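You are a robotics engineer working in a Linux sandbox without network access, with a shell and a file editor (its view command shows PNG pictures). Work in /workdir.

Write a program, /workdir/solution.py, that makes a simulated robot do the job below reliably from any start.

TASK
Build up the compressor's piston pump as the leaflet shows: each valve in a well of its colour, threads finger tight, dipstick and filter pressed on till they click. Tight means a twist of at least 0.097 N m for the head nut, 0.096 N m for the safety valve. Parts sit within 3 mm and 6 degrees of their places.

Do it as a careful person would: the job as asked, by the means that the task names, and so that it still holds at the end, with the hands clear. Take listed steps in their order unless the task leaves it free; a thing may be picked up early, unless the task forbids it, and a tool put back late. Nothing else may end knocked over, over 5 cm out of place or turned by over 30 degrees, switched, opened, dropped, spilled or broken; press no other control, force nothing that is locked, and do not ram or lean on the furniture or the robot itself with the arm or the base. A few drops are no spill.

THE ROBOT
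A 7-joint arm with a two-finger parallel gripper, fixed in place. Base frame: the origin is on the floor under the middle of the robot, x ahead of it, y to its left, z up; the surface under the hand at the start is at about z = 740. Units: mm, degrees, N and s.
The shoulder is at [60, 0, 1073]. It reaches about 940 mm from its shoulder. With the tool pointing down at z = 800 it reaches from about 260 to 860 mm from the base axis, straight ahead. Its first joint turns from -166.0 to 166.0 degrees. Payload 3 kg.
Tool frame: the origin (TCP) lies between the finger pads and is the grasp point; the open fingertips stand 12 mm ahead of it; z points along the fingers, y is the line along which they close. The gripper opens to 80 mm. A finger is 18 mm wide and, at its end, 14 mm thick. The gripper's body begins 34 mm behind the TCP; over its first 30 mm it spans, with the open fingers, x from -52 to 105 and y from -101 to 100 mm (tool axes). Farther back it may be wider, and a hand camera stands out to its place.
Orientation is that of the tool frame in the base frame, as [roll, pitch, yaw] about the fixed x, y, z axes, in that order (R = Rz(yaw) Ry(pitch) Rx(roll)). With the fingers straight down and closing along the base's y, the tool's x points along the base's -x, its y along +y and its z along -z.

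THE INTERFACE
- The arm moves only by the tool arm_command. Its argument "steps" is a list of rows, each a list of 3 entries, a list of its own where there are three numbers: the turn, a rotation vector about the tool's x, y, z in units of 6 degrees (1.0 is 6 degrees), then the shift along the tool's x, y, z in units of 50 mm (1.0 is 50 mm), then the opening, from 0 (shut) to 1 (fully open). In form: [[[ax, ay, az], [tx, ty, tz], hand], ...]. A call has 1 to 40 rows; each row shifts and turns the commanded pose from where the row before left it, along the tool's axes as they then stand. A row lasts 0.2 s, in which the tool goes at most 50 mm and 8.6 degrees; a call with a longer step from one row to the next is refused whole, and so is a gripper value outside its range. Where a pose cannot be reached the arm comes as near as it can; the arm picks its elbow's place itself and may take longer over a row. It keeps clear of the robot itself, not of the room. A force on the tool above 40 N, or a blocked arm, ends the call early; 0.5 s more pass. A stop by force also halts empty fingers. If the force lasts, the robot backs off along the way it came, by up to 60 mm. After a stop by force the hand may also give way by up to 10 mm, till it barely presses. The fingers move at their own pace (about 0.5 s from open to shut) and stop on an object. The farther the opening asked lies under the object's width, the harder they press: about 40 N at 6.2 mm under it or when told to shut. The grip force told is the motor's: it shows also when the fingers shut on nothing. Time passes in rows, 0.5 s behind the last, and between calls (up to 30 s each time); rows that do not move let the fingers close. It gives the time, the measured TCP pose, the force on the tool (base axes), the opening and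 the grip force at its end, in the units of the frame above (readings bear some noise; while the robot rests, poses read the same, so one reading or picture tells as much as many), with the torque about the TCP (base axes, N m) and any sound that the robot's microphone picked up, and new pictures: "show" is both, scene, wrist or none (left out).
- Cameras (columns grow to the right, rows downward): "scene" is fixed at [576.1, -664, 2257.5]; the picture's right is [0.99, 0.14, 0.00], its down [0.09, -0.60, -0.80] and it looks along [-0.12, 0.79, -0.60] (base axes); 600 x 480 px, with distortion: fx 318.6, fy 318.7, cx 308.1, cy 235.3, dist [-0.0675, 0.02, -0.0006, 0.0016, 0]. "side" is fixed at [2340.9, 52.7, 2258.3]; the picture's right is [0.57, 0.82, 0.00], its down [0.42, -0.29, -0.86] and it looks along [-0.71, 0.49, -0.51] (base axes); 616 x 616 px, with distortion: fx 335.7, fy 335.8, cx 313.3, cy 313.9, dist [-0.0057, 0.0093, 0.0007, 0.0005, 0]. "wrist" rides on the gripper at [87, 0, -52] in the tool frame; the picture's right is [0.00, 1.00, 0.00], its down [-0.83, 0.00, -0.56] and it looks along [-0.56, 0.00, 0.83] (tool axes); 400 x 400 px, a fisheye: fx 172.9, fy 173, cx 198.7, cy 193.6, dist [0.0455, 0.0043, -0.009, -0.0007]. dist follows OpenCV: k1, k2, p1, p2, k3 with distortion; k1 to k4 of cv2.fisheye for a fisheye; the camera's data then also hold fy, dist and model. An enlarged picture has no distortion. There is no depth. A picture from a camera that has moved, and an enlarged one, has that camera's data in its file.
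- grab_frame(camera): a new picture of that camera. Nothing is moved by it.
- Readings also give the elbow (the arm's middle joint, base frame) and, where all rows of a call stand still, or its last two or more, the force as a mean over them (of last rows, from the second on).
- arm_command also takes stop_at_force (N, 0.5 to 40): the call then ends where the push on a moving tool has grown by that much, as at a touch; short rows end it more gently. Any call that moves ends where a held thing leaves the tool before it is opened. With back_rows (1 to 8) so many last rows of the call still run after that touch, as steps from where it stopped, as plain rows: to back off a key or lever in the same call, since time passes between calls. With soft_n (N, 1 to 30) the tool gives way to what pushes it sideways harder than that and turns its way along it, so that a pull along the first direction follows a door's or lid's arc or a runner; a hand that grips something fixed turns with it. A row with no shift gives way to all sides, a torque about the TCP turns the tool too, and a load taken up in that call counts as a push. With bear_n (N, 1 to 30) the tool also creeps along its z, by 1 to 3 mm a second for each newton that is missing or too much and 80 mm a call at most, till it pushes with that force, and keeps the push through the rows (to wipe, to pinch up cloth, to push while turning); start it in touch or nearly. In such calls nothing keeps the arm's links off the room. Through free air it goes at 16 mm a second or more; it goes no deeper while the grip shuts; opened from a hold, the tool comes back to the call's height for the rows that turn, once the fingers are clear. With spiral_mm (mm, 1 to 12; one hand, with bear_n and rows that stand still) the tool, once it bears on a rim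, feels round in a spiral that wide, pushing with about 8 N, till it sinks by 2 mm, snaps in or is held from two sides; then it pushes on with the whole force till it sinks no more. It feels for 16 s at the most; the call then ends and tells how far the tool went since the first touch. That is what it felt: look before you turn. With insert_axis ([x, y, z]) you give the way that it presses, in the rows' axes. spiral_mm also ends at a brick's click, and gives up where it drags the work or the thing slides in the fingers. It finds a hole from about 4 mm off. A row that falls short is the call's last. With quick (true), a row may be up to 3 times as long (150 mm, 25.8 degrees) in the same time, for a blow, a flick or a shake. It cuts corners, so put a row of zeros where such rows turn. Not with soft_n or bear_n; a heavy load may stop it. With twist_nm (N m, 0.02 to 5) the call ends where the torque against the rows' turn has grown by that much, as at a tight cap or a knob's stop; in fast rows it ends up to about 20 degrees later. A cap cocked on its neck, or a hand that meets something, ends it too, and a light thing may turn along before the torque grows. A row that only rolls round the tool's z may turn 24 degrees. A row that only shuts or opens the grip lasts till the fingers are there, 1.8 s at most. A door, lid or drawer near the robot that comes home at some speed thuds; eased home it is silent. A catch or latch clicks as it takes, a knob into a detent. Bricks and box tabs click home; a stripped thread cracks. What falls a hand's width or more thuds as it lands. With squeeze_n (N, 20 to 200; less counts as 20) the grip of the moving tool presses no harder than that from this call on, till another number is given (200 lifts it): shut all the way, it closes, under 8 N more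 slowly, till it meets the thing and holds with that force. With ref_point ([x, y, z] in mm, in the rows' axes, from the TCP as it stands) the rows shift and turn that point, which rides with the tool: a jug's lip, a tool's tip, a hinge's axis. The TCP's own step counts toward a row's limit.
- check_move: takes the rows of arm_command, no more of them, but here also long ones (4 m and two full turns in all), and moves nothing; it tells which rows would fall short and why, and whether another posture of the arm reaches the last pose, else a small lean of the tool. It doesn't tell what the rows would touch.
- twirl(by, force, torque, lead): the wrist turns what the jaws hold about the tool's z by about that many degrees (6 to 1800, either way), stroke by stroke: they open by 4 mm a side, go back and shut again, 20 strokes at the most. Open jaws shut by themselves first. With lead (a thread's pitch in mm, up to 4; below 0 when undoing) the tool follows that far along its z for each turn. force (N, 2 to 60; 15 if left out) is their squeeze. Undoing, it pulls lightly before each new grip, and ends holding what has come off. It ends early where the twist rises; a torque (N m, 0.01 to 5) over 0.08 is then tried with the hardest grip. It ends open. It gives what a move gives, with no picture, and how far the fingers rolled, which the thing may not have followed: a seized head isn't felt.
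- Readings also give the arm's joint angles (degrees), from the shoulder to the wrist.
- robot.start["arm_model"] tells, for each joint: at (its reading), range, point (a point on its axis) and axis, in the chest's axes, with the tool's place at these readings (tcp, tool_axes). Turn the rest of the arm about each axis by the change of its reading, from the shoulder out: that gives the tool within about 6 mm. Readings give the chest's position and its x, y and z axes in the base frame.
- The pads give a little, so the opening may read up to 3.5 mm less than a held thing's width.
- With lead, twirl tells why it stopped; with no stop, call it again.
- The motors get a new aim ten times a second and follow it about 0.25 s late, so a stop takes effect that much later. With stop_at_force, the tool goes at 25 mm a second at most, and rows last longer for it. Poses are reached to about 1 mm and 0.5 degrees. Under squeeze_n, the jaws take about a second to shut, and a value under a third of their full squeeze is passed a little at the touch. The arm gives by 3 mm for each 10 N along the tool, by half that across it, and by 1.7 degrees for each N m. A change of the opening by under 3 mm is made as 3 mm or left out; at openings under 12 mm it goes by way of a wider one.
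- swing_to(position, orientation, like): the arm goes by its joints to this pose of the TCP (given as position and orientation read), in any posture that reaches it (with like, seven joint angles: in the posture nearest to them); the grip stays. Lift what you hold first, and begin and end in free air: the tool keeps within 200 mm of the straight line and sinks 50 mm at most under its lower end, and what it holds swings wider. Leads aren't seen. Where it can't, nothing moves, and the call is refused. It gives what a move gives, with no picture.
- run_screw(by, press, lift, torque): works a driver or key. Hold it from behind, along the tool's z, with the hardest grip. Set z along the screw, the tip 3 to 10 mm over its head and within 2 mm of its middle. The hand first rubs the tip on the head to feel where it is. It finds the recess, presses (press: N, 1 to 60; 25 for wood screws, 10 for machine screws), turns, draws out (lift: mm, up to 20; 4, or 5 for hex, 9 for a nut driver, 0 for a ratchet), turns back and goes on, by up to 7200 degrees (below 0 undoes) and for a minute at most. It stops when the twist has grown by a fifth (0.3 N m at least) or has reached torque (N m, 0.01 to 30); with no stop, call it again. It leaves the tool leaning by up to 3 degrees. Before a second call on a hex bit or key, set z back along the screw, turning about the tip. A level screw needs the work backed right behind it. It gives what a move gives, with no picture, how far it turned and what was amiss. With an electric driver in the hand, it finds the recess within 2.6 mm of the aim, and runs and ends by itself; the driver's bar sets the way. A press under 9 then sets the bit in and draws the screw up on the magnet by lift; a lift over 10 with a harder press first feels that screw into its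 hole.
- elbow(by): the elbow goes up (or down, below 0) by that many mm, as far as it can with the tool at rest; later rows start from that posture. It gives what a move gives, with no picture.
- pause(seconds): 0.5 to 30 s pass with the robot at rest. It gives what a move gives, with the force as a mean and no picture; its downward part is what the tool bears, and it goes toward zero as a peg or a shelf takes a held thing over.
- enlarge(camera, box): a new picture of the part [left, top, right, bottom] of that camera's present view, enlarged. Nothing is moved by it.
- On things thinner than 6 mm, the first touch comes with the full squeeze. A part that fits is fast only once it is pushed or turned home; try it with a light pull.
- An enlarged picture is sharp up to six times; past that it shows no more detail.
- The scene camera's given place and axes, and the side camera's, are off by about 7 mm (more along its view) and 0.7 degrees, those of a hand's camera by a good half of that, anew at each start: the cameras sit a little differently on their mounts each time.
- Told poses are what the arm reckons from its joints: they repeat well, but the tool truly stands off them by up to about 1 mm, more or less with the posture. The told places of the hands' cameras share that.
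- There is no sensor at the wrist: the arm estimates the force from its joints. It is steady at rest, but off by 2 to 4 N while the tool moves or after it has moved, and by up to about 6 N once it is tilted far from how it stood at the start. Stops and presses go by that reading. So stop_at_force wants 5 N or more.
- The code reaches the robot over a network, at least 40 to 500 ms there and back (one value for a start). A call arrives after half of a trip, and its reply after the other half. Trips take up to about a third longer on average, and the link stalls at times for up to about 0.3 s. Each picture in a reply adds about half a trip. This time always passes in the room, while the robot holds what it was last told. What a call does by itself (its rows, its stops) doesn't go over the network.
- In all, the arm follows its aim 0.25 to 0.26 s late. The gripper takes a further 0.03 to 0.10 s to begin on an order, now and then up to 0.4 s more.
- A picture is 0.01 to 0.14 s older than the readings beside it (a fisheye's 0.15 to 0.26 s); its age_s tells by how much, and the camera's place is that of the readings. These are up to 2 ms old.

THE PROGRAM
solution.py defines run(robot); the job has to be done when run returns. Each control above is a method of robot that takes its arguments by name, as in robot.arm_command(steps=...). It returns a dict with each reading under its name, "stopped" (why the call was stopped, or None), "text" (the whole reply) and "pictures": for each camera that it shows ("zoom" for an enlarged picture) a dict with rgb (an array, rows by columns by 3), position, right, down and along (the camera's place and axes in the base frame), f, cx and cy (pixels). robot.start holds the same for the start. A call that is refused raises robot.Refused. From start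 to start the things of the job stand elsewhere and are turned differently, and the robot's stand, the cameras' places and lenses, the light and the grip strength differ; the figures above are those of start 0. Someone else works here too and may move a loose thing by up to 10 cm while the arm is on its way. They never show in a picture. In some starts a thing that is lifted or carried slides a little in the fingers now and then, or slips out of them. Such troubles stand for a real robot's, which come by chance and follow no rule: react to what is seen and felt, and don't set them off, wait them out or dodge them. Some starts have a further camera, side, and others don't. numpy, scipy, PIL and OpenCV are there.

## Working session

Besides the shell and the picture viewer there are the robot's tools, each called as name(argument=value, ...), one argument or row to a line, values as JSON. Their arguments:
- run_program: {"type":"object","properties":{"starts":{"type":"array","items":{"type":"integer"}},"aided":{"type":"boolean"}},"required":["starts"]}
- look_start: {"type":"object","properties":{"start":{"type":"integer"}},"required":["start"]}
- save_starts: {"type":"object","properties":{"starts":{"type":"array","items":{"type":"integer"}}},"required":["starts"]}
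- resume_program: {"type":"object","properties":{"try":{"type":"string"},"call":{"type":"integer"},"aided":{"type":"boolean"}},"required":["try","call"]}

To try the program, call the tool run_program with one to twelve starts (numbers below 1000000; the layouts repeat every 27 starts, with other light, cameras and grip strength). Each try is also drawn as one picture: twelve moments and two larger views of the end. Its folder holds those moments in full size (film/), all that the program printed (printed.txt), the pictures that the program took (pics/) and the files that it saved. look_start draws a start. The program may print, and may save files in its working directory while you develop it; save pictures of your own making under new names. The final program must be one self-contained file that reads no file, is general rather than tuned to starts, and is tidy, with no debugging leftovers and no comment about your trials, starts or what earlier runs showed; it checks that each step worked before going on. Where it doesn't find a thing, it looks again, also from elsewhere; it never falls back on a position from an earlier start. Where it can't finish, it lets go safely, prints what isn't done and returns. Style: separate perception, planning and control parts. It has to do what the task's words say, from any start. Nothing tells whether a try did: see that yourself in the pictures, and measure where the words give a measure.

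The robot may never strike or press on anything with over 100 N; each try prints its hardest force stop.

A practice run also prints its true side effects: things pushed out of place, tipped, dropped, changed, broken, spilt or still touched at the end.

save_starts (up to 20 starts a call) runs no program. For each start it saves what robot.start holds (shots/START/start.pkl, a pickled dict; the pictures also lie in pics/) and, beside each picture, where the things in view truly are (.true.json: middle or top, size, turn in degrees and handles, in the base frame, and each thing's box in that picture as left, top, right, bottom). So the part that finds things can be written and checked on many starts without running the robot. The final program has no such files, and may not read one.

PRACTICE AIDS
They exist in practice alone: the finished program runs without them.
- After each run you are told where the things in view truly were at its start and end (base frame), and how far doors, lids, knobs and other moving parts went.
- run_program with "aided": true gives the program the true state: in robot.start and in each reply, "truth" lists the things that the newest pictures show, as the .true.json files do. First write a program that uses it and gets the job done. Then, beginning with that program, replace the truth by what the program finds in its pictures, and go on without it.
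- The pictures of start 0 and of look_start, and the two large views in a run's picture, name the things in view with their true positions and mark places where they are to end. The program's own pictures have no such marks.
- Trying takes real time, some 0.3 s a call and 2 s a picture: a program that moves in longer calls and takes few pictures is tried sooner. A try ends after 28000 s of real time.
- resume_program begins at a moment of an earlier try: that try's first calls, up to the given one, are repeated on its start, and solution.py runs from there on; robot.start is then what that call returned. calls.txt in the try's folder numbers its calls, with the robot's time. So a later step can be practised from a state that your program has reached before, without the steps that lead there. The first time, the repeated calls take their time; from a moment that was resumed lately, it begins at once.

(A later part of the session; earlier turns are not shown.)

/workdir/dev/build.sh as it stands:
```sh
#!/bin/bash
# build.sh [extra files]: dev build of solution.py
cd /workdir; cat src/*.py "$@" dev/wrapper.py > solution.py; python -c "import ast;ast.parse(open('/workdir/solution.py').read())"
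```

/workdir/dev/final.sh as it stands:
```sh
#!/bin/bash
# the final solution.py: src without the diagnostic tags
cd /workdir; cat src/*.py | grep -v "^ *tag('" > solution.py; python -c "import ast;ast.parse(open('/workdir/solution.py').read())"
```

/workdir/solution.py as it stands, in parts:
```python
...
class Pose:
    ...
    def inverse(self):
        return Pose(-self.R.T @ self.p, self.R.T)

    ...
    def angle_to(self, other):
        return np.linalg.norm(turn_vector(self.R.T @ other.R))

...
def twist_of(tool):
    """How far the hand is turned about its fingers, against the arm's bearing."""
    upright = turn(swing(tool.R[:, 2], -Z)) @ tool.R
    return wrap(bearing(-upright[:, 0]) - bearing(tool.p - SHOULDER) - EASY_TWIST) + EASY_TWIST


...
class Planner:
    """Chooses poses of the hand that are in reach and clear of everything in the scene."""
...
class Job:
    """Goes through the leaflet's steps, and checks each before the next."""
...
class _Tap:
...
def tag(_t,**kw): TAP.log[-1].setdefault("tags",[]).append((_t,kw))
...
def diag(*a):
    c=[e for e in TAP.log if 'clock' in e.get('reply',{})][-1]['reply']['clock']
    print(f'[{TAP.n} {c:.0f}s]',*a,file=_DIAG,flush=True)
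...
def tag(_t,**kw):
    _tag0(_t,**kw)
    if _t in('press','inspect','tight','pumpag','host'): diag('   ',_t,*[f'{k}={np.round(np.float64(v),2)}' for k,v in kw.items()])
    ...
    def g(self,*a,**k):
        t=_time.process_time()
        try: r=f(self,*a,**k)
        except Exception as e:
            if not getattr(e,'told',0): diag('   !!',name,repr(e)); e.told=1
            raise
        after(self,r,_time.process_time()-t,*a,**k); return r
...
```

run_program(
  starts=[213,218],
)

```text
start 213: the program ran to its end; ended at 1356 s after 670 calls; force stops 0; side effects: none; picture: runs/055_start213/film.png
truly, at the start (base frame, mm): copper gasket middle [383.0, 242.0, 755.0], turned -45.0 degrees; valve plate middle [573.0, 413.0, 745.0], turned -160.0 degrees; delivery valve middle [587.0, 103.0, 747.0], turned -41.0 degrees; delivery valve middle [697.0, -84.0, 747.0], turned -13.0 degrees; intake valve middle [821.0, -164.0, 747.0], turned 166.0 degrees; intake valve middle [614.0, 41.0, 747.0], turned 175.0 degrees; head gasket middle [451.0, 310.0, 755.0], turned -45.0 degrees; cylinder head middle [808.0, 2.0, 767.0], turned 157.0 degrees; pleated element middle [932.0, 104.0, 751.0], turned 61.0 degrees; head nut middle [710.0, -29.0, 745.0], turned -20.0 degrees; head nut middle [270.0, 294.0, 745.0], turned -11.0 degrees; head nut middle [614.0, -13.0, 745.0], turned -107.0 degrees; pump dipstick middle [539.0, 22.0, 750.0], turned -82.0 degrees; safety valve middle [311.0, 407.0, 793.0], turned -25.0 degrees; filter base middle [836.0, -243.0, 749.0], turned -62.0 degrees; filter cover middle [917.0, -139.0, 754.0], turned 54.0 degrees
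truly, at the end (base frame, mm): copper gasket middle [672.0, 177.0, 853.0], turned -45.0 degrees; valve plate middle [673.0, 177.0, 858.0], turned -45.0 degrees; delivery valve middle [678.0, 155.0, 864.0], turned -39.0 degrees; delivery valve middle [650.0, 183.0, 864.0], turned -15.0 degrees; intake valve middle [667.0, 201.0, 864.0], turned -150.0 degrees; intake valve middle [695.0, 172.0, 864.0], turned -137.0 degrees; head gasket middle [672.0, 177.0, 864.0], turned -45.0 degrees; cylinder head middle [672.0, 177.0, 892.0], turned -45.0 degrees; pleated element middle [660.0, 189.0, 923.0], turned -44.0 degrees; head nut middle [649.0, 227.0, 896.0], turned 93.0 degrees; head nut middle [619.0, 203.0, 896.0], turned 49.0 degrees; head nut middle [698.0, 124.0, 896.0], turned -29.0 degrees; head nut middle [721.0, 154.0, 896.0], turned -38.0 degrees; pump dipstick middle [740.0, 108.0, 798.0], turned -94.0 degrees; safety valve middle [689.0, 160.0, 918.0], turned 56.0 degrees; filter base middle [660.0, 189.0, 916.0], turned 12.0 degrees
The filter element: it has to be taken another way.
cpu 107 s, 670 calls

start 218: the program ran to its end; ended at 1394 s after 714 calls; force stops 0; side effects: none; picture: runs/055_start218/film.png
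truly, at the start (base frame, mm): copper gasket middle [223.0, 575.0, 755.0], turned -38.0 degrees; valve plate middle [371.0, 737.0, 745.0], turned -170.0 degrees; delivery valve middle [624.0, 569.0, 747.0], turned -125.0 degrees; delivery valve middle [483.0, 334.0, 747.0], turned 142.0 degrees; intake valve middle [664.0, 322.0, 747.0], turned -16.0 degrees; intake valve middle [763.0, 190.0, 747.0], turned -151.0 degrees; head gasket middle [282.0, 650.0, 755.0], turned -38.0 degrees; cylinder head middle [793.0, 337.0, 767.0], turned 30.0 degrees; pleated element middle [679.0, 162.0, 751.0], turned 74.0 degrees; head nut middle [357.0, 497.0, 745.0], turned 113.0 degrees; head nut middle [562.0, 155.0, 745.0], turned -84.0 degrees; head nut middle [209.0, 469.0, 745.0], turned 46.0 degrees; head nut middle [435.0, 303.0, 745.0], turned 20.0 degrees; pump dipstick middle [403.0, 412.0, 750.0], turned -58.0 degrees; safety valve middle [149.0, 754.0, 793.0], turned -52.0 degrees; filter base middle [706.0, 425.0, 749.0], turned 143.0 degrees
truly, at the end (base frame, mm): copper gasket middle [494.0, 495.0, 853.0], turned -45.0 degrees; valve plate middle [496.0, 495.0, 859.0], turned -45.0 degrees; delivery valve middle [473.0, 500.0, 864.0], turned -150.0 degrees; delivery valve middle [501.0, 472.0, 864.0], turned 146.0 degrees; intake valve middle [518.0, 490.0, 864.0], turned 3.0 degrees; intake valve middle [491.0, 518.0, 864.0], turned -117.0 degrees; head gasket middle [495.0, 494.0, 864.0], turned -45.0 degrees; cylinder head middle [494.0, 495.0, 892.0], turned -45.0 degrees; pleated element middle [483.0, 507.0, 923.0], turned 104.0 degrees; head nut middle [472.0, 544.0, 896.0], turned -139.0 degrees; head nut middle [521.0, 442.0, 896.0], turned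 81.0 degrees; head nut middle [442.0, 521.0, 896.0], turned 152.0 degrees; head nut middle [544.0, 472.0, 896.0], turned 121.0 degrees; pump dipstick middle [564.0, 426.0, 798.0], turned -71.0 degrees; safety valve middle [511.0, 478.0, 918.0], turned 16.0 degrees; filter base middle [482.0, 507.0, 916.0], turned 156.0 degrees
The red valve: it has to be taken another way.
The red valve: it is not where it was.
The head nut: it slipped out of the fingers.
The head nut: it slipped out of the fingers.
cpu 115 s, 714 calls
```

```bash
cd /workdir/dev && ls -t *.py | head -14; for f in $(ls -t x*.py | head -3); do echo "## $f"; cat $f | cut -c1-260; done; echo; cat drops.py | head -30 | cut -c1-220
```

```text
wrapper.py
fp2.py
fp.py
sv2.py
sv.py
ags.py
drops.py
cmp.py
fs.py
ov.py
far.py
xf.py
xa.py
t3.py
## xf.py


# ---- dev experiment: parts are let go at random points of the carry ----
_XP=0.55; _XSEED=4; _xs=dict(rng=None,step=None,n0=0,done=False)
def _true_of(kind,near):
    T=[t for t in getattr(TAP,'last_truth',None) or [] if t['name'].split()[-1]==kind.name.split()[-1]]
    return min(T,key=lambda t:np.linalg.norm(t['centre']-near),default=None)
_carry=Hand.carry
def _xcarry(s,target):
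    rng=_xs['rng']
    if _xs['done'] or target.p[2]<800 or rng.random()>_XP:
        _xs['done']|=target.p[2]>=800; return _carry(s,target)
    _xs['done']=True; arm=s.arm
    way=s.planner.carrying(arm.aim,target@s.held.inverse(),s.part,s.held,s.grasp.width)
    if way is None: return _carry(s,target)
    rows=rows_through(arm.aim,way[1:],0,20,8.5); k=int(len(rows)*rng.random()**1.2); rows=rows[:k+3]
    for row in rows[k:]: row[2]=min(80,s.grasp.width+7)/80
    arm.send(rows); arm.aim=arm.pose; diag('INJECT',s.part.kind.name,'row',k,'height %.0f'%(arm.pose.p[2]-740))
    raise Lost('injected')
Hand.carry=_xcarry
_persist=Job.persist
def _xpersist(s,step,action):
    if _xs['rng'] is None: _xs['rng']=np.random.default_rng([_XSEED,int(abs(s.scene.pump.pose.p[0])*1000)])
    _xs.update(n0=TAP.n,done=False)
    def limited(step):
        if TAP.n-_xs['n0']>420: raise Unfinished('too many calls')
        return action(step)
    _persist(s,step,limited); diag('STEP',step.kind.name,TAP.n-_xs['n0'],'calls')
Job.persist=_xpersist
_ti=Scout.take_in
def _take_in(s,fit,thing,view):
    if thing is not None and thing.kind in s.scene.strayed: tag('studied',kind=thing.kind.name,fit=fit,pose=(thing.pose.p,thing.pose.R))
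    _ti(s,fit,thing,view)
Scout.take_in=_take_in
## xa.py


def run(robot):
    robot.start.setdefault('arm_model',{'at': [67.57, -7.33, 0.05, 114.39, -0.01, 72.97, 67.59], 'range': [[-164.0, 164.0], [-99.0, 99.0], [-164.0, 164.0], [6.0, 174.0], [-164.0, 164.0], [-33.0, 179.0], [-209.0, 119.0]], 'point': [[60.0, 0.0, 0.0], [60.0, 0.0,
    for k,v in {'stopped': None, 'text': '', 'clock': 374.9, 'position': [281.6, 370.4, 771.1], 'orientation': [-179.9, -48.4, 120.6], 'ft_force': [-1.4, -0.6, -2.4], 'mean force': [-1.44, -0.55, -2.26], 'ft_torque': [0.29, 0.14, -0.04], 'opening': 3.0, 'finge
    arm=Arm(robot); arm.opening_aim=0; way=[arm.pose]
    def say(t): print(t,arm.pose.p,round(180-arm.pose.tilt),arm.reply['joint angles'],arm.force,arm.opening,arm.reply['stopped'])
    for a,t,_ in ROWS: way.append(way[-1]@Pose(np.array(t)*50,turn(np.array(a)*6)))
    print('can follow',arm.can_follow(way[1:]),arm.can_follow(way[1:12]),'smooth',arm.kinematics.is_smooth(way),arm.kinematics.is_smooth(way[:8]))
    print(arm.send(ROWS)); say('stuck')

    def attempt(t,f):
        try: f(); say(t); return True
        except Trouble as e: print(t,'failed',e); return False
    attempt('up',lambda:arm.follow([arm.aim.shifted(250*Z)],rest=2)); arm.aim=arm.pose
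    def swing(goal,**k):
        o=Rotation.from_matrix(goal.R@turn((0.01,0.01,0))).as_euler('xyz',degrees=True); arm.call(robot.swing_to,position=goal.p.tolist(),orientation=o.tolist(),**k); arm.aim=arm.pose
    for name,goal in (('same',arm.pose.shifted(250*Z)),('easy',polar_pose(bearing(arm.pose.p-SHOULDER),520,1085,45)),('down',Pose(arm.pose.p+250*Z,turn(swing_(arm.pose.R[:,2],-Z))@arm.pose.R))):
        print(name,robot.check_move(steps=rows_through(arm.aim,[goal],0,4000,400))['text'][:300])
    if attempt('swing any',lambda:swing(polar_pose(bearing(arm.pose.p-SHOULDER),520,1085,45))): attempt('swing like',lambda:arm.swing_by(bearing(arm.pose.p-SHOULDER)))
    else:
        attempt('elbow',lambda:arm.call(robot.elbow,by=300)); arm.aim=arm.pose
        attempt('rise',arm.rise)
    attempt('there',lambda:arm.travel(way[-1].shifted(45*Z))); print(arm.kinematics.posture(arm.pose))
swing_=swing
## xv.py


# ---- dev experiment: valves that catch on the rim of their well ----
def _xrun(s):
    s.scout.find_pump(); s.scout.search([COPPER_KIND,PLATE_KIND,VALVE_KINDS['blue']])
    s.scout.search(BENCH_KINDS)
    for step in (s.steps[0],s.steps[2]): s.persist(step,s.fit)
    step=s.steps[3]; rng=np.random.default_rng(int(abs(s.scene.pump.pose.p[0])*1000)); n0=TAP.n; hand,arm=s.hand,s.arm
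    def true_z():
        T=[t for t in TAP.last_truth if t['name']=='intake valve']; t=min(T,key=lambda t:apart(np.array(t['centre']),s.seat_of(step).p)); return t['centre'][2],t['tilt']
    def xinsert(step,target):
        hand.carry(target.shifted(16*Z)); target=target.shifted(hand.look_at_host())
        while TAP.n-n0<330:
            off=rng.uniform(.6,1.9)*heading(rng.uniform(0,360))
            aim=hand.line_up(target.shifted(off),6)
            if not s.planner.rate(target@hand.held.inverse(),17,hand.part,-1.5) or abs((hand.grasp.pose@hand.held).tilt)>5: raise Trouble('slid')
            st=arm.follow([aim.shifted(2*Z)],step=1,rest=1,stop_at_force=8)
            if not st: st=arm.follow([aim],step=1,rest=2,stop_at_force=8)
            hand.look_at_held(.6); h=hand.height_over(target); at=(arm.pose@hand.held).p-target.p
            if h>2.5:
                m=rng.choice(['R','L','W'])
                if m=='L': arm.follow([arm.aim.shifted(1.0*Z)],rest=1)
                arm.set_opening(21,40)
                if m=='W':
                    c=arm.aim; arm.follow([c.nudged([0,y,0,0,0,0]) for y in (2.2,-2.2,0)],step=1,rest=1,stop_at_force=8)
                s.eye.look(Body(VALVE,target).corners(),10)
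                diag('XV',m,'off %.1f'%np.linalg.norm(off),'at',at.round(1),'true',true_z(),(st or '')[-40:] if '40 N' in (st or '') else '')
                if true_z()[0]>865:
                    arm.follow([Pose(np.r_[target.p[:2]-(arm.pose@hand.held).p[:2]+arm.aim.p[:2],arm.aim.p[2]],arm.aim.R)],rest=1); arm.set_opening(0,40)
                    arm.move(arm.aim.shifted(12*Z),step=6); hand.look_at_held(2.5); continue
                arm.follow([(target@hand.grasp.pose)],step=2,rest=1,stop_at_force=8); arm.set_opening(0,40); hand.held=hand.grasp.pose.inverse()
            else: diag('XV free off %.1f'%np.linalg.norm(off),'at',at.round(1))
            arm.move(arm.aim.shifted(16*Z),step=6)
        raise Unfinished('enough')
    hand.insert=xinsert
    s.steps=[step]; s.persist(step,s.fit)
Job.run=_xrun

import re,glob,numpy as np
rows=[]
num=r'\[\s*(-?[\d.]+)[, ]+\s*(-?[\d.]+)[, ]+\s*(-?[\d.]+)\s*\]'
for f in sorted(glob.glob('/workdir/runs/0[345]*_start*/diag.txt')):
    L=open(f).read().split('\n'); kind=None
    for i,l in enumerate(L):
        m=re.search(r'\] ([A-Z ]+) (direct|MOVE)',l)
        if m: kind=m.group(1).lower()
        if '!! carry Lost' in l and kind:
            m=None
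            for j in range(i,min(i+3,len(L))):
                m=re.search(r'lost at '+num+' pump frame '+num,L[j])
                if m: break
            if not m: continue
            v=np.array(m.groups(),float); end=None
            for l2 in L[j+1:]:
                if 'searched' in l2: break
                s=re.search(r"stray "+kind+r" ([\d.]+) "+num+r".*'true', "+num,l2)
                if s:
                    a=np.array(s.groups(),float)
                    if np.linalg.norm(a[1:4]-a[4:7])<8 and a[0]>.3: end=a[4:7]
            rows.append((kind,v[2]-740,v[3],v[4],np.nan if end is None else np.hypot(*(end-v[:3])[:2]),np.nan if end is None else end[2],f.split('/')[3],'inj' in l))
for k in ('head nut','valve','safety','dipstick','element','cover','base'):
    R=[r for r in rows if k in r[0] and (k!='valve' or 'safety' not in r[0])]
    for lo,hi in ((0,60),(60,130),(130,400)):
        d=[r for r in R if lo<=r[1]<hi]
        print(k,lo,len(d),'nat',sum(not r[7] for r in d),sorted(int(r[4]) for r in d if r[4]==r[4]),'none:',[(r[6][:3]+'.'+r[6].split('start')[1],int(r[2]),int(r[3])) for r in d if r[4]!=r[4]])
```

```bash
cd /workdir && sed -e 's/^_XP=0.55; _XSEED=4;/_XP={"safety valve":1,"dipstick":.5,"filter base":.4,"filter cover":.4,"filter element":.4}; _XSEED=5;/' -e 's/rng.random()>_XP:/rng.random()>_XP.get(s.part.kind.name,0):/' dev/xf.py > dev/xg.py && cat >> dev/xg.py <<'E'
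_seating=Planner.seating
_seat=Job.seat
def _xseat(s,step,target):
    h=s.hand; g=target@h.held.inverse(); diag('    SEAT tool z',g.R[:,2].round(2),'twist %.0f'%twist_of(g),'held vs planned %.0f'%h.held.angle_to(h.grasp.pose.inverse()))
    return _seat(s,step,target)
Job.seat=_xseat
E
dev/build.sh dev/xg.py && grep -n "_XP" solution.py | cut -c1-200
```

```text
2521:_XP={"safety valve":1,"dipstick":.5,"filter base":.4,"filter cover":.4,"filter element":.4}; _XSEED=5; _xs=dict(rng=None,step=None,n0=0,done=False)
2528:    if _xs['done'] or target.p[2]<800 or rng.random()>_XP.get(s.part.kind.name,0):
```

run_program(
  starts=[213,240,218,214,222,223,203,221],
  aided=true,
)

```text
start 213: the program ran to its end; ended at 2320 s after 1020 calls; force stops 0; side effects: none; picture: runs/056_start213/film.png
truly, at the start (base frame, mm): copper gasket middle [383.0, 242.0, 755.0], turned -45.0 degrees; valve plate middle [573.0, 413.0, 745.0], turned -160.0 degrees; delivery valve middle [587.0, 103.0, 747.0], turned -41.0 degrees; delivery valve middle [697.0, -84.0, 747.0], turned -13.0 degrees; intake valve middle [821.0, -164.0, 747.0], turned 166.0 degrees; intake valve middle [614.0, 41.0, 747.0], turned 175.0 degrees; head gasket middle [451.0, 310.0, 755.0], turned -45.0 degrees; cylinder head middle [808.0, 2.0, 767.0], turned 157.0 degrees; pleated element middle [932.0, 104.0, 751.0], turned 61.0 degrees; head nut middle [710.0, -29.0, 745.0], turned -20.0 degrees; head nut middle [270.0, 294.0, 745.0], turned -11.0 degrees; head nut middle [614.0, -13.0, 745.0], turned -107.0 degrees; pump dipstick middle [539.0, 22.0, 750.0], turned -82.0 degrees; safety valve middle [311.0, 407.0, 793.0], turned -25.0 degrees; filter base middle [836.0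, -243.0, 749.0], turned -62.0 degrees; filter cover middle [917.0, -139.0, 754.0], turned 54.0 degrees
truly, at the end (base frame, mm): copper gasket middle [672.0, 177.0, 853.0], turned -45.0 degrees; valve plate middle [672.0, 177.0, 858.0], turned -45.0 degrees; delivery valve middle [678.0, 153.0, 864.0], turned -38.0 degrees; delivery valve middle [649.0, 182.0, 864.0], turned -13.0 degrees; intake valve middle [667.0, 200.0, 864.0], turned -149.0 degrees; intake valve middle [696.0, 171.0, 864.0], turned -138.0 degrees; head gasket middle [672.0, 177.0, 864.0], turned -45.0 degrees; cylinder head middle [671.0, 177.0, 892.0], turned -45.0 degrees; pleated element middle [660.0, 189.0, 923.0], turned -21.0 degrees; head nut middle [649.0, 227.0, 896.0], turned 92.0 degrees; head nut middle [619.0, 203.0, 896.0], turned 47.0 degrees; head nut middle [698.0, 124.0, 896.0], turned -28.0 degrees; head nut middle [721.0, 154.0, 896.0], turned -55.0 degrees; pump dipstick middle [740.0, 108.0, 798.0], turned -161.0 degrees; safety valve middle [688.0, 160.0, 918.0], turned 30.0 degrees; filter base middle [659.0, 189.0, 916.0], turned -2.0 degrees
The filter base: it slipped out of the fingers.
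The filter element: it has to be taken another way.
The dipstick: injected.
The head gasket: it slipped out of the fingers.
The head nut: it slipped out of the fingers.
The safety valve: injected.
The safety valve: it slipped out of the fingers.
The filter element: it slipped out of the fingers.
The filter cover: injected.
cpu 351 s, 1020 calls

start 240: the program ran to its end; ended at 3571 s after 1259 calls; force stops 0; side effects: none; picture: runs/056_start240/film.png
truly, at the start (base frame, mm): copper gasket middle [383.0, 242.0, 755.0], turned -45.0 degrees; valve plate middle [573.0, 412.0, 745.0], turned -160.0 degrees; delivery valve middle [587.0, 102.0, 747.0], turned -41.0 degrees; delivery valve middle [697.0, -84.0, 747.0], turned -13.0 degrees; intake valve middle [821.0, -164.0, 747.0], turned 166.0 degrees; intake valve middle [614.0, 41.0, 747.0], turned 175.0 degrees; head gasket middle [451.0, 310.0, 755.0], turned -45.0 degrees; cylinder head middle [808.0, 1.0, 767.0], turned 157.0 degrees; pleated element middle [932.0, 104.0, 751.0], turned 61.0 degrees; head nut middle [710.0, -29.0, 745.0], turned -20.0 degrees; head nut middle [270.0, 294.0, 745.0], turned -12.0 degrees; pump dipstick middle [539.0, 22.0, 750.0], turned -82.0 degrees; safety valve middle [311.0, 407.0, 793.0], turned -25.0 degrees; filter base middle [836.0, -243.0, 749.0], turned -62.0 degrees; filter cover middle [917.0, -139.0, 754.0], turned 54.0 degrees; drilled block middle [324.0, 434.0, 760.0], turned -25.0 degrees
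truly, at the end (base frame, mm): copper gasket middle [672.0, 176.0, 853.0], turned -45.0 degrees; valve plate middle [672.0, 176.0, 859.0], turned -45.0 degrees; head gasket middle [672.0, 177.0, 864.0], turned -45.0 degrees; cylinder head middle [672.0, 177.0, 892.0], turned -45.0 degrees; pleated element middle [958.0, 179.0, 751.0], turned 61.0 degrees; head nut middle [698.0, 124.0, 896.0], turned -20.0 degrees; head nut middle [721.0, 154.0, 896.0], turned -31.0 degrees; pump dipstick middle [740.0, 108.0, 798.0], turned -96.0 degrees; safety valve middle [689.0, 160.0, 918.0], turned -30.0 degrees; filter base middle [660.0, 189.0, 916.0], turned 69.0 degrees; filter cover middle [467.0, 501.0, 754.0], turned -111.0 degrees
The filter element: it is not where it was.
The dipstick: injected.
The safety valve: injected.
The filter base: injected.
The filter element: the hand cannot get at it.
The filter element: the hand cannot get at it.
The filter element: the hand cannot get at it.
The filter element: the hand cannot get at it.
The filter element: the hand cannot get at it.
The filter element: the hand cannot get at it.
Stopped: no filter element was found.
Not done: filter element, filter cover
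cpu 2444 s, 1259 calls

start 218: the program ran to its end; ended at 1538 s after 773 calls; force stops 0; side effects: none; picture: runs/056_start218/film.png
truly, at the start (base frame, mm): copper gasket middle [223.0, 575.0, 755.0], turned -38.0 degrees; valve plate middle [371.0, 737.0, 745.0], turned -170.0 degrees; delivery valve middle [624.0, 569.0, 747.0], turned -125.0 degrees; delivery valve middle [483.0, 334.0, 747.0], turned 142.0 degrees; intake valve middle [664.0, 322.0, 747.0], turned -16.0 degrees; intake valve middle [763.0, 190.0, 747.0], turned -151.0 degrees; head gasket middle [282.0, 650.0, 755.0], turned -38.0 degrees; cylinder head middle [793.0, 337.0, 767.0], turned 30.0 degrees; pleated element middle [679.0, 162.0, 751.0], turned 74.0 degrees; head nut middle [357.0, 497.0, 745.0], turned 113.0 degrees; head nut middle [562.0, 155.0, 745.0], turned -84.0 degrees; head nut middle [209.0, 469.0, 745.0], turned 46.0 degrees; head nut middle [435.0, 303.0, 745.0], turned 20.0 degrees; pump dipstick middle [403.0, 412.0, 750.0], turned -58.0 degrees; safety valve middle [149.0, 754.0, 793.0], turned -52.0 degrees; filter base middle [706.0, 425.0, 749.0], turned 143.0 degrees
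truly, at the end (base frame, mm): copper gasket middle [495.0, 495.0, 853.0], turned -45.0 degrees; valve plate middle [496.0, 495.0, 859.0], turned -45.0 degrees; delivery valve middle [473.0, 500.0, 864.0], turned 105.0 degrees; delivery valve middle [501.0, 472.0, 864.0], turned 174.0 degrees; intake valve middle [518.0, 489.0, 864.0], turned 1.0 degrees; intake valve middle [491.0, 517.0, 864.0], turned 153.0 degrees; head gasket middle [495.0, 495.0, 864.0], turned -45.0 degrees; cylinder head middle [495.0, 495.0, 892.0], turned -45.0 degrees; pleated element middle [483.0, 507.0, 923.0], turned 106.0 degrees; head nut middle [472.0, 544.0, 896.0], turned -138.0 degrees; head nut middle [521.0, 442.0, 896.0], turned 82.0 degrees; head nut middle [442.0, 521.0, 896.0], turned 151.0 degrees; head nut middle [544.0, 472.0, 896.0], turned 120.0 degrees; pump dipstick middle [564.0, 426.0, 798.0], turned 98.0 degrees; safety valve middle [512.0, 478.0, 918.0], turned 135.0 degrees; filter base middle [483.0, 507.0, 916.0], turned -140.0 degrees
The dipstick: injected.
The valve plate: it slipped out of the fingers.
The red valve: it is not where it was.
The safety valve: injected.
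The filter base: injected.
cpu 122 s, 773 calls

start 214: the program ran to its end; ended at 1652 s after 761 calls; force stops 1, the hardest at 40 N; side effects: none; picture: runs/056_start214/film.png
truly, at the start (base frame, mm): copper gasket middle [-10.0, 651.0, 755.0], turned -41.0 degrees; valve plate middle [181.0, 779.0, 745.0], turned -105.0 degrees; delivery valve middle [87.0, 569.0, 747.0], turned 180.0 degrees; delivery valve middle [607.0, 585.0, 747.0], turned -100.0 degrees; intake valve middle [220.0, 401.0, 747.0], turned -118.0 degrees; intake valve middle [354.0, 303.0, 747.0], turned -125.0 degrees; head gasket middle [53.0, 724.0, 755.0], turned -41.0 degrees; cylinder head middle [521.0, 344.0, 767.0], turned 104.0 degrees; pleated element middle [402.0, 395.0, 751.0], turned -155.0 degrees; head nut middle [382.0, 329.0, 745.0], turned 85.0 degrees; pump dipstick middle [124.0, 628.0, 750.0], turned 56.0 degrees; safety valve middle [-8.0, 823.0, 793.0], turned -49.0 degrees; filter base middle [93.0, 477.0, 749.0], turned 156.0 degrees; filter cover middle [441.0, 511.0, 754.0], turned 6.0 degrees
truly, at the end (base frame, mm): head gasket middle [283.0, 565.0, 864.0], turned -45.0 degrees; cylinder head middle [282.0, 566.0, 892.0], turned -45.0 degrees; head nut middle [309.0, 513.0, 896.0], turned -2.0 degrees; head nut middle [332.0, 543.0, 896.0], turned 177.0 degrees; head nut middle [230.0, 592.0, 896.0], turned -130.0 degrees; pump dipstick middle [351.0, 497.0, 798.0], turned -42.0 degrees; safety valve middle [299.0, 549.0, 918.0], turned 74.0 degrees; filter base middle [270.0, 578.0, 916.0], turned 140.0 degrees; filter cover middle [270.0, 578.0, 926.0], turned -23.0 degrees; leaflet middle [451.0, 805.0, 873.0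], turned -44.0 degrees; gasket rest middle [21.0, 687.0, 747.0], turned -41.0 degrees
The safety valve: it has to be taken another way.
The safety valve: injected.
cpu 136 s, 761 calls

start 222: the program ran to its end; ended at 1650 s after 806 calls; force stops 0; side effects: none; picture: runs/056_start222/film.png
truly, at the start (base frame, mm): copper gasket middle [163.0, 626.0, 755.0], turned -32.0 degrees; valve plate middle [23.0, 731.0, 745.0], turned 118.0 degrees; delivery valve middle [428.0, 383.0, 747.0], turned 125.0 degrees; delivery valve middle [758.0, 284.0, 747.0], turned -27.0 degrees; intake valve middle [567.0, 453.0, 747.0], turned 119.0 degrees; intake valve middle [468.0, 335.0, 747.0], turned -81.0 degrees; head gasket middle [213.0, 708.0, 755.0], turned -32.0 degrees; cylinder head middle [753.0, 385.0, 767.0], turned -119.0 degrees; pleated element middle [578.0, 588.0, 751.0], turned 116.0 degrees; head nut middle [258.0, 464.0, 745.0], turned 108.0 degrees; head nut middle [268.0, 594.0, 745.0], turned -164.0 degrees; head nut middle [487.0, 635.0, 745.0], turned 8.0 degrees; head nut middle [496.0, 279.0, 745.0], turned -5.0 degrees; pump dipstick middle [341.0, 775.0, 750.0], turned 152.0 degrees; safety valve middle [265.0, 794.0, 793.0], turned -14.0 degrees; filter base middle [602.0, 144.0, 749.0], turned -72.0 degrees
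truly, at the end (base frame, mm): copper gasket middle [425.0, 565.0, 853.0], turned -45.0 degrees; valve plate middle [424.0, 566.0, 858.0], turned -45.0 degrees; head gasket middle [424.0, 565.0, 864.0], turned -45.0 degrees; cylinder head middle [424.0, 565.0, 892.0], turned -45.0 degrees; head nut middle [371.0, 592.0, 896.0], turned 32.0 degrees; head nut middle [474.0, 543.0, 896.0], turned -68.0 degrees; head nut middle [450.0, 513.0, 896.0], turned 136.0 degrees; pump dipstick middle [493.0, 497.0, 798.0], turned -49.0 degrees; safety valve middle [441.0, 549.0, 918.0], turned 1.0 degrees; filter base middle [412.0, 577.0, 916.0], turned -12.0 degrees; filter cover middle [412.0, 577.0, 926.0], turned 65.0 degrees; leaflet middle [594.0, 803.0, 873.0], turned -41.0 degrees; gasket rest middle [188.0, 667.0, 747.0], turned -32.0 degrees; drilled block middle [272.0, 823.0, 760.0], turned -15.0 degrees
The copper gasket: it slipped out of the fingers.
The blue valve: it is not where it was.
The safety valve: injected.
The filter base: injected.
cpu 168 s, 806 calls

start 223: the program ran to its end; ended at 3006 s after 1215 calls; force stops 0; side effects: none; picture: runs/056_start223/film.png
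truly, at the start (base frame, mm): copper gasket middle [106.0, 400.0, 755.0], turned -37.0 degrees; valve plate middle [286.0, 560.0, 745.0], turned -47.0 degrees; delivery valve middle [459.0, 186.0, 747.0], turned 130.0 degrees; delivery valve middle [582.0, 119.0, 747.0], turned -2.0 degrees; intake valve middle [383.0, 240.0, 747.0], turned 128.0 degrees; intake valve middle [653.0, -47.0, 747.0], turned 25.0 degrees; head gasket middle [164.0, 477.0, 755.0], turned -37.0 degrees; cylinder head middle [729.0, 196.0, 767.0], turned -173.0 degrees; pleated element middle [329.0, 216.0, 751.0], turned -53.0 degrees; head nut middle [445.0, 572.0, 745.0], turned 78.0 degrees; head nut middle [596.0, 171.0, 745.0], turned -170.0 degrees; pump dipstick middle [70.0, 642.0, 750.0], turned 50.0 degrees; safety valve middle [163.0, 658.0, 793.0], turned -55.0 degrees; filter base middle [600.0, 285.0, 749.0], turned 41.0 degrees; filter cover middle [498.0, 80.0, 754.0], turned -75.0 degrees; gasket rest middle [135.0, 439.0, 747.0], turned -37.0 degrees
truly, at the end (base frame, mm): copper gasket middle [425.0, 353.0, 853.0], turned -45.0 degrees; valve plate middle [425.0, 353.0, 859.0], turned -45.0 degrees; delivery valve middle [401.0, 359.0, 864.0], turned 136.0 degrees; delivery valve middle [430.0, 330.0, 864.0], turned 20.0 degrees; intake valve middle [420.0, 376.0, 864.0], turned 147.0 degrees; intake valve middle [448.0, 349.0, 864.0], turned 72.0 degrees; head gasket middle [424.0, 353.0, 864.0], turned -45.0 degrees; cylinder head middle [424.0, 353.0, 892.0], turned -45.0 degrees; pleated element middle [412.0, 365.0, 923.0], turned -54.0 degrees; head nut middle [402.0, 403.0, 896.0], turned -139.0 degrees; head nut middle [371.0, 380.0, 896.0], turned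 -91.0 degrees; head nut middle [474.0, 331.0, 896.0], turned 120.0 degrees; head nut middle [450.0, 301.0, 896.0], turned -36.0 degrees; pump dipstick middle [493.0, 285.0, 798.0], turned 145.0 degrees; safety valve middle [441.0, 337.0, 918.0], turned -29.0 degrees; filter base middle [412.0, 365.0, 916.0], turned -4.0 degrees
The dipstick: injected.
The safety valve: injected.
The filter cover: injected.
The filter cover: it is not where it was.
Stopped: the filter cover could not be fitted.
Not done: filter cover
cpu 570 s, 1215 calls

start 203: the program ran to its end; ended at 1775 s after 861 calls; force stops 1, the hardest at 40 N; side effects: none; picture: runs/056_start203/film.png
truly, at the start (base frame, mm): copper gasket middle [311.0, 494.0, 755.0], turned -97.0 degrees; valve plate middle [552.0, 720.0, 745.0], turned 10.0 degrees; delivery valve middle [298.0, -22.0, 747.0], turned -120.0 degrees; delivery valve middle [633.0, -120.0, 747.0], turned 165.0 degrees; intake valve middle [289.0, 54.0, 747.0], turned -126.0 degrees; intake valve middle [553.0, -267.0, 747.0], turned 7.0 degrees; head gasket middle [407.0, 482.0, 755.0], turned -97.0 degrees; cylinder head middle [344.0, 211.0, 767.0], turned -27.0 degrees; pleated element middle [381.0, -177.0, 751.0], turned -35.0 degrees; head nut middle [505.0, -41.0, 745.0], turned 89.0 degrees; pump dipstick middle [335.0, 661.0, 750.0], turned 157.0 degrees; safety valve middle [506.0, 621.0, 793.0], turned -79.0 degrees; filter base middle [666.0, 205.0, 749.0], turned 178.0 degrees; filter cover middle [565.0, -99.0, 754.0], turned -83.0 degrees; gasket rest middle [359.0, 488.0, 747.0], turned -97.0 degrees; drilled block middle [535.0, 626.0, 760.0], turned -79.0 degrees
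truly, at the end (base frame, mm): copper gasket middle [500.0, 199.0, 853.0], turned -90.0 degrees; valve plate middle [500.0, 200.0, 858.0], turned -90.0 degrees; delivery valve middle [488.0, 219.0, 864.0], turned -100.0 degrees; delivery valve middle [488.0, 179.0, 864.0], turned 171.0 degrees; intake valve middle [513.0, 220.0, 864.0], turned -114.0 degrees; intake valve middle [513.0, 179.0, 864.0], turned 57.0 degrees; head gasket middle [500.0, 200.0, 864.0], turned -90.0 degrees; cylinder head middle [500.0, 199.0, 892.0], turned -90.0 degrees; pleated element middle [501.0, 216.0, 923.0], turned 26.0 degrees; head nut middle [519.0, 149.0, 896.0], turned -111.0 degrees; head nut middle [481.0, 256.0, 896.0], turned -179.0 degrees; head nut middle [481.0, 144.0, 896.0], turned -47.0 degrees; pump dipstick middle [500.0, 103.0, 798.0], turned -174.0 degrees; safety valve middle [500.0, 175.0, 918.0], turned 75.0 degrees; filter base middle [500.0, 216.0, 916.0], turned -138.0 degrees; filter cover middle [500.0, 216.0, 926.0], turned -39.0 degrees
The blue valve: it is not where it was.
The red valve: it cannot be made out between the fingers.
The dipstick: injected.
The safety valve: it is not where it was.
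The safety valve: injected.
cpu 269 s, 861 calls

start 221: the program ran to its end; ended at 1396 s after 705 calls; force stops 0; side effects: none; picture: runs/056_start221/film.png
truly, at the start (base frame, mm): copper gasket middle [295.0, 338.0, 755.0], turned -43.0 degrees; valve plate middle [401.0, 687.0, 745.0], turned -25.0 degrees; delivery valve middle [423.0, 189.0, 747.0], turned 133.0 degrees; delivery valve middle [844.0, 247.0, 747.0], turned 179.0 degrees; intake valve middle [555.0, 67.0, 747.0], turned 155.0 degrees; intake valve middle [671.0, -119.0, 747.0], turned 62.0 degrees; head gasket middle [361.0, 408.0, 755.0], turned -43.0 degrees; cylinder head middle [774.0, 139.0, 767.0], turned 19.0 degrees; pleated element middle [711.0, -28.0, 751.0], turned 166.0 degrees; head nut middle [368.0, 516.0, 745.0], turned -154.0 degrees; pump dipstick middle [437.0, 555.0, 750.0], turned 104.0 degrees; safety valve middle [142.0, 461.0, 793.0], turned -74.0 degrees; filter base middle [678.0, 374.0, 749.0], turned -153.0 degrees; filter cover middle [791.0, -120.0, 754.0], turned -96.0 degrees; gasket rest middle [328.0, 373.0, 747.0], turned -43.0 degrees; drilled block middle [171.0, 470.0, 760.0], turned -74.0 degrees
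truly, at the end (base frame, mm): copper gasket middle [566.0, 283.0, 853.0], turned -45.0 degrees; valve plate middle [566.0, 283.0, 859.0], turned -45.0 degrees; delivery valve middle [572.0, 260.0, 864.0], turned 129.0 degrees; delivery valve middle [544.0, 288.0, 864.0], turned -115.0 degrees; intake valve middle [590.0, 277.0, 864.0], turned 157.0 degrees; intake valve middle [561.0, 305.0, 864.0], turned 106.0 degrees; head gasket middle [566.0, 283.0, 864.0], turned -45.0 degrees; cylinder head middle [565.0, 283.0, 892.0], turned -45.0 degrees; pleated element middle [554.0, 295.0, 923.0], turned -121.0 degrees; head nut middle [615.0, 260.0, 896.0], turned -33.0 degrees; head nut middle [543.0, 332.0, 896.0], turned -79.0 degrees; head nut middle [513.0, 309.0, 896.0], turned 66.0 degrees; head nut middle [592.0, 230.0, 896.0], turned 104.0 degrees; pump dipstick middle [634.0, 214.0, 798.0], turned -101.0 degrees; safety valve middle [582.0, 266.0, 918.0], turned 106.0 degrees; filter base middle [553.0, 295.0, 916.0], turned -139.0 degrees
The safety valve: injected.
The safety valve: the arm did not get through: it fell short.
The filter element: it is not where it was.
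cpu 94 s, 705 calls
```

```bash
cd /workdir; grep -n -i "element" runs/056_start240/diag.txt | cut -c1-170 | head -14; echo ...; grep -n -A12 "FILTER ELEMENT MOVE" runs/056_start240/diag.txt | head -16 | cut -c1-170; echo; grep -n -A45 "INJECT filter cover" runs/056_start223/diag.txt | cut -c1-170
```

```text
33:[61 73s]   seen filter element 0.94 0.88 [930. 103. 751.]
47:[85 117s] moving filter element r 877 lean 33 [-8.  0. 19.] w 36 roll -15 skew 0 rake 0 floor 1.5 cpu 15
50:[94 147s]   seen filter element 0.82 0.79 [956. 178. 751.]
51:[95 147s]   seen filter element 0.60 0.81 [919. 166. 758.]
52:[96 147s]   seen filter element 0.55 0.78 [924. 175. 758.]
53:[103 183s]   stray filter element 0.82 [958.1 179.2 751.2] tilt 0 ('true', [958.0, 179.0, 751.0], 0)
55:[103 183s] STEP filter element 18 calls
380:[784 1727s] moving filter element r 916 None cpu 14
384:[789 1764s]   seen filter element 0.84 0.75 [957. 179. 751.]
385:[796 1798s]   stray filter element 0.76 [957.8 179.  751.8] tilt 0 ('true', [958.0, 179.0, 751.0], 0)
387:[796 1798s] moving filter element r 915 None cpu 14
391:[800 1835s]   seen filter element 0.83 0.82 [956. 179. 751.]
392:[807 1870s]   stray filter element 0.83 [958.1 179.  751.2] tilt 0 ('true', [958.0, 179.0, 751.0], 0)
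394:[807 1870s] moving filter element r 916 None cpu 18
...

390:[845 2089s] INJECT filter cover row 44 height 239
391-[845 2089s]    !! carry Lost('injected')
392-[846 2090s]    lost at [411. 365. 979.] pump frame [-18.  -1. 126.]
393-[851 2096s]   doubt filter cover 0.66 0.11 [461. 368. 941.]
394-[851 2096s]   stray filter cover 0.11 [462.4 371.1 929.9] tilt 180 ('true', [521.0, 398.0, 754.0], 180)
395-[852 2096s]   doubt filter cover 0.58 0.12 [433. 345. 930.]
396-[852 2096s]   stray filter cover 0.12 [443.1 332.8 929.9] tilt 0 ('true', [521.0, 398.0, 754.0], 180)
397-[853 2096s]   doubt filter cover 0.57 0.12 [465. 377. 930.]
398-[853 2096s]   stray filter cover 0.12 [462.7 373.6 929.9] tilt 180 ('true', [521.0, 398.0, 754.0], 180)
399-[854 2096s]   doubt filter cover 0.70 0.15 [468. 373. 916.]
400-[854 2096s]   stray filter cover 0.15 [464.7 374.7 916.5] tilt 90 ('true', [521.0, 398.0, 754.0], 180)
401-[855 2096s]   doubt filter cover 0.65 0.14 [477. 371. 906.]
402-[855 2096s]   stray filter cover 0.14 [471.1 370.5 916.5] tilt 90 ('true', [521.0, 398.0, 754.0], 180)
403-[856 2096s]   doubt filter cover 0.63 0.12 [401. 392. 906.]
404-[856 2096s]   stray filter cover 0.12 [400.6 392.  905.6] tilt 0 ('true', [521.0, 398.0, 754.0], 180)
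405-[857 2096s]   doubt filter cover 0.61 0.14 [401. 389. 915.]
406-[857 2096s]   stray filter cover 0.14 [401.1 389.6 915.4] tilt 0 ('true', [521.0, 398.0, 754.0], 180)
407-[858 2096s]   doubt filter cover 0.56 0.14 [466. 335. 915.]
408-[858 2096s]   stray filter cover 0.14 [462.5 364.2 926.3] tilt 90 ('true', [521.0, 398.0, 754.0], 180)
409-[859 2096s]   doubt filter cover 0.81 0.15 [498. 382. 830.]
410-[859 2096s]   stray filter cover 0.15 [495.7 391.6 830.5] tilt 90 ('true', [521.0, 398.0, 754.0], 180)
411-[860 2096s]   doubt filter cover 0.76 0.17 [498. 387. 820.]
412-[861 2096s]   doubt filter cover 0.67 0.20 [361. 416. 830.]
413-[862 2096s]   doubt filter cover 0.66 0.16 [484. 384. 830.]
414-[863 2096s]   doubt filter cover 0.59 0.03 [400. 321. 820.]
415-[863 2096s]   stray filter cover 0.03 [403.1 324.6 819.6] tilt 0 ('true', [521.0, 398.0, 754.0], 180)
416-[864 2096s]   doubt filter cover 0.69 0.21 [359. 417. 821.]
417-[865 2096s]   doubt filter cover 0.61 0.20 [370. 426. 821.]
418-[872 2131s]   stray filter cover 0.15 [365.6 410.7 815.8] tilt 88 ('true', [521.0, 398.0, 754.0], 180)
419-[880 2154s]   stray filter cover 0.14 [350.3 373.  819.6] tilt 0 ('true', [521.0, 398.0, 754.0], 180)
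420-[888 2180s]   stray filter cover 0.20 [359.5 411.2 813.5] tilt 90 ('true', [521.0, 398.0, 754.0], 180)
421-[892 2187s]   doubt filter cover 0.64 0.11 [456. 373. 941.]
422-[892 2187s]   stray filter cover 0.11 [458.  367.5 940.8] tilt 90 ('true', [521.0, 398.0, 754.0], 180)
423-[893 2187s]   doubt filter cover 0.63 0.11 [401. 380. 930.]
424-[893 2187s]   stray filter cover 0.11 [404.1 380.  940.8] tilt 90 ('true', [521.0, 398.0, 754.0], 180)
425-[894 2187s]   doubt filter cover 0.58 0.12 [433. 349. 930.]
426-[894 2187s]   stray filter cover 0.12 [431.2 357.1 940.8] tilt 90 ('true', [521.0, 398.0, 754.0], 180)
427-[895 2187s]   doubt filter cover 0.56 0.11 [464. 377. 930.]
428-[895 2187s]   stray filter cover 0.11 [461.2 370.8 929.9] tilt 180 ('true', [521.0, 398.0, 754.0], 180)
429-[896 2187s]   doubt filter cover 0.72 0.12 [469. 370. 916.]
430-[896 2187s]   stray filter cover 0.12 [466.2 374.8 916.5] tilt 90 ('true', [521.0, 398.0, 754.0], 180)
431-[897 2187s]   doubt filter cover 0.65 0.12 [471. 376. 906.]
432-[897 2187s]   stray filter cover 0.12 [465.  376.5 916.5] tilt 90 ('true', [521.0, 398.0, 754.0], 180)
433-[898 2187s]   doubt filter cover 0.65 0.10 [402. 392. 906.]
434-[898 2187s]   stray filter cover 0.10 [399.2 391.9 905.6] tilt 0 ('true', [521.0, 398.0, 754.0], 180)
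435-[899 2187s]   doubt filter cover 0.61 0.08 [386. 375. 906.]
```

```bash
cd /workdir && grep -h "SEAT" runs/056_start*/diag.txt | awk '{print $NF}' | sort -n | uniq -c | tr '\n' ' '; echo; grep -B3 -A3 "fell short" runs/056_start221/diag.txt | cut -c1-170
```

```text
     64 0      80 1       3 2       2 4       6 30       3 31 
[524 1050s]     took ag 0.91 off [0.2 0.3 0.3] op 18.2
[524 1050s]     SEAT tool z [ 0.7   0.7  -0.15] twist 18 held vs planned 31
[524 1050s]     way (49, [27, 34, 63, 160, 180, 195, 229, 242, 246, 249, 200, 237, 273, 273, 273, 267, 208]) cpu 1.8
[527 1064s]    !! carry Trouble('the arm did not get through: it fell short')
[527 1064s]     way None cpu 1.2
[535 1083s]     carried; q [62.1, 41.7, -1.3, 97.5, -4.2, 48.9, -26.1]
[539 1091s]     set down [383. 537. 748.] tilt 90
```

```bash
cd /workdir && dev/final.sh && cp solution.py final_v2.py && md5sum solution.py && grep -c "_XP\|diag(\|tag(" solution.py; ls -l --time-style=full-iso runs/056_start221/film.png
```

```text
9fe47d545f92b9859f1a01b0ad24da42  solution.py
3
-rw-r--r-- 1 agent agent 1415489 1970-01-01 00:00:00.000000000 +0000 runs/056_start221/film.png
```

save_starts(
  starts=[240],
)

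```text
shots/240: start.pkl, pics/000_scene.true.json, pics/000_wrist.true.json
```

run_program(
  starts=[224],
)

```text
start 224: the program ran to its end; ended at 1190 s after 630 calls; force stops 0; side effects: none; picture: runs/058_start224/film.png
truly, at the start (base frame, mm): copper gasket middle [-6.0, 560.0, 755.0], turned -45.0 degrees; valve plate middle [160.0, 735.0, 745.0], turned -102.0 degrees; delivery valve middle [141.0, 499.0, 747.0], turned -22.0 degrees; delivery valve middle [446.0, 203.0, 747.0], turned 5.0 degrees; intake valve middle [471.0, 310.0, 747.0], turned 37.0 degrees; intake valve middle [499.0, 164.0, 747.0], turned 108.0 degrees; head gasket middle [62.0, 628.0, 755.0], turned -45.0 degrees; cylinder head middle [603.0, 388.0, 767.0], turned -37.0 degrees; pleated element middle [168.0, 374.0, 751.0], turned 103.0 degrees; head nut middle [364.0, 318.0, 745.0], turned -26.0 degrees; head nut middle [308.0, 201.0, 745.0], turned -56.0 degrees; pump dipstick middle [170.0, 590.0, 750.0], turned -174.0 degrees; safety valve middle [-8.0, 716.0, 793.0], turned -44.0 degrees; filter base middle [455.0, 419.0, 749.0], turned 15.0 degrees; filter cover middle [394.0, 251.0, 754.0], turned 155.0 degrees; gasket rest middle [28.0, 594.0, 747.0], turned -45.0 degrees
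truly, at the end (base frame, mm): copper gasket middle [283.0, 496.0, 853.0], turned -45.0 degrees; valve plate middle [283.0, 495.0, 859.0], turned -45.0 degrees; delivery valve middle [288.0, 472.0, 864.0], turned 15.0 degrees; delivery valve middle [260.0, 500.0, 864.0], turned -5.0 degrees; intake valve middle [306.0, 490.0, 864.0], turned 73.0 degrees; intake valve middle [278.0, 518.0, 864.0], turned 163.0 degrees; head gasket middle [283.0, 495.0, 864.0], turned -45.0 degrees; cylinder head middle [282.0, 495.0, 892.0], turned -45.0 degrees; pleated element middle [271.0, 506.0, 923.0], turned 103.0 degrees; head nut middle [230.0, 521.0, 896.0], turned 170.0 degrees; head nut middle [260.0, 545.0, 896.0], turned 21.0 degrees; head nut middle [332.0, 472.0, 896.0], turned 56.0 degrees; head nut middle [309.0, 442.0, 896.0], turned 58.0 degrees; pump dipstick middle [351.0, 427.0, 798.0], turned 3.0 degrees; safety valve middle [299.0, 478.0, 918.0], turned 46.0 degrees; filter base middle [270.0, 507.0, 916.0], turned 1.0 degrees
```

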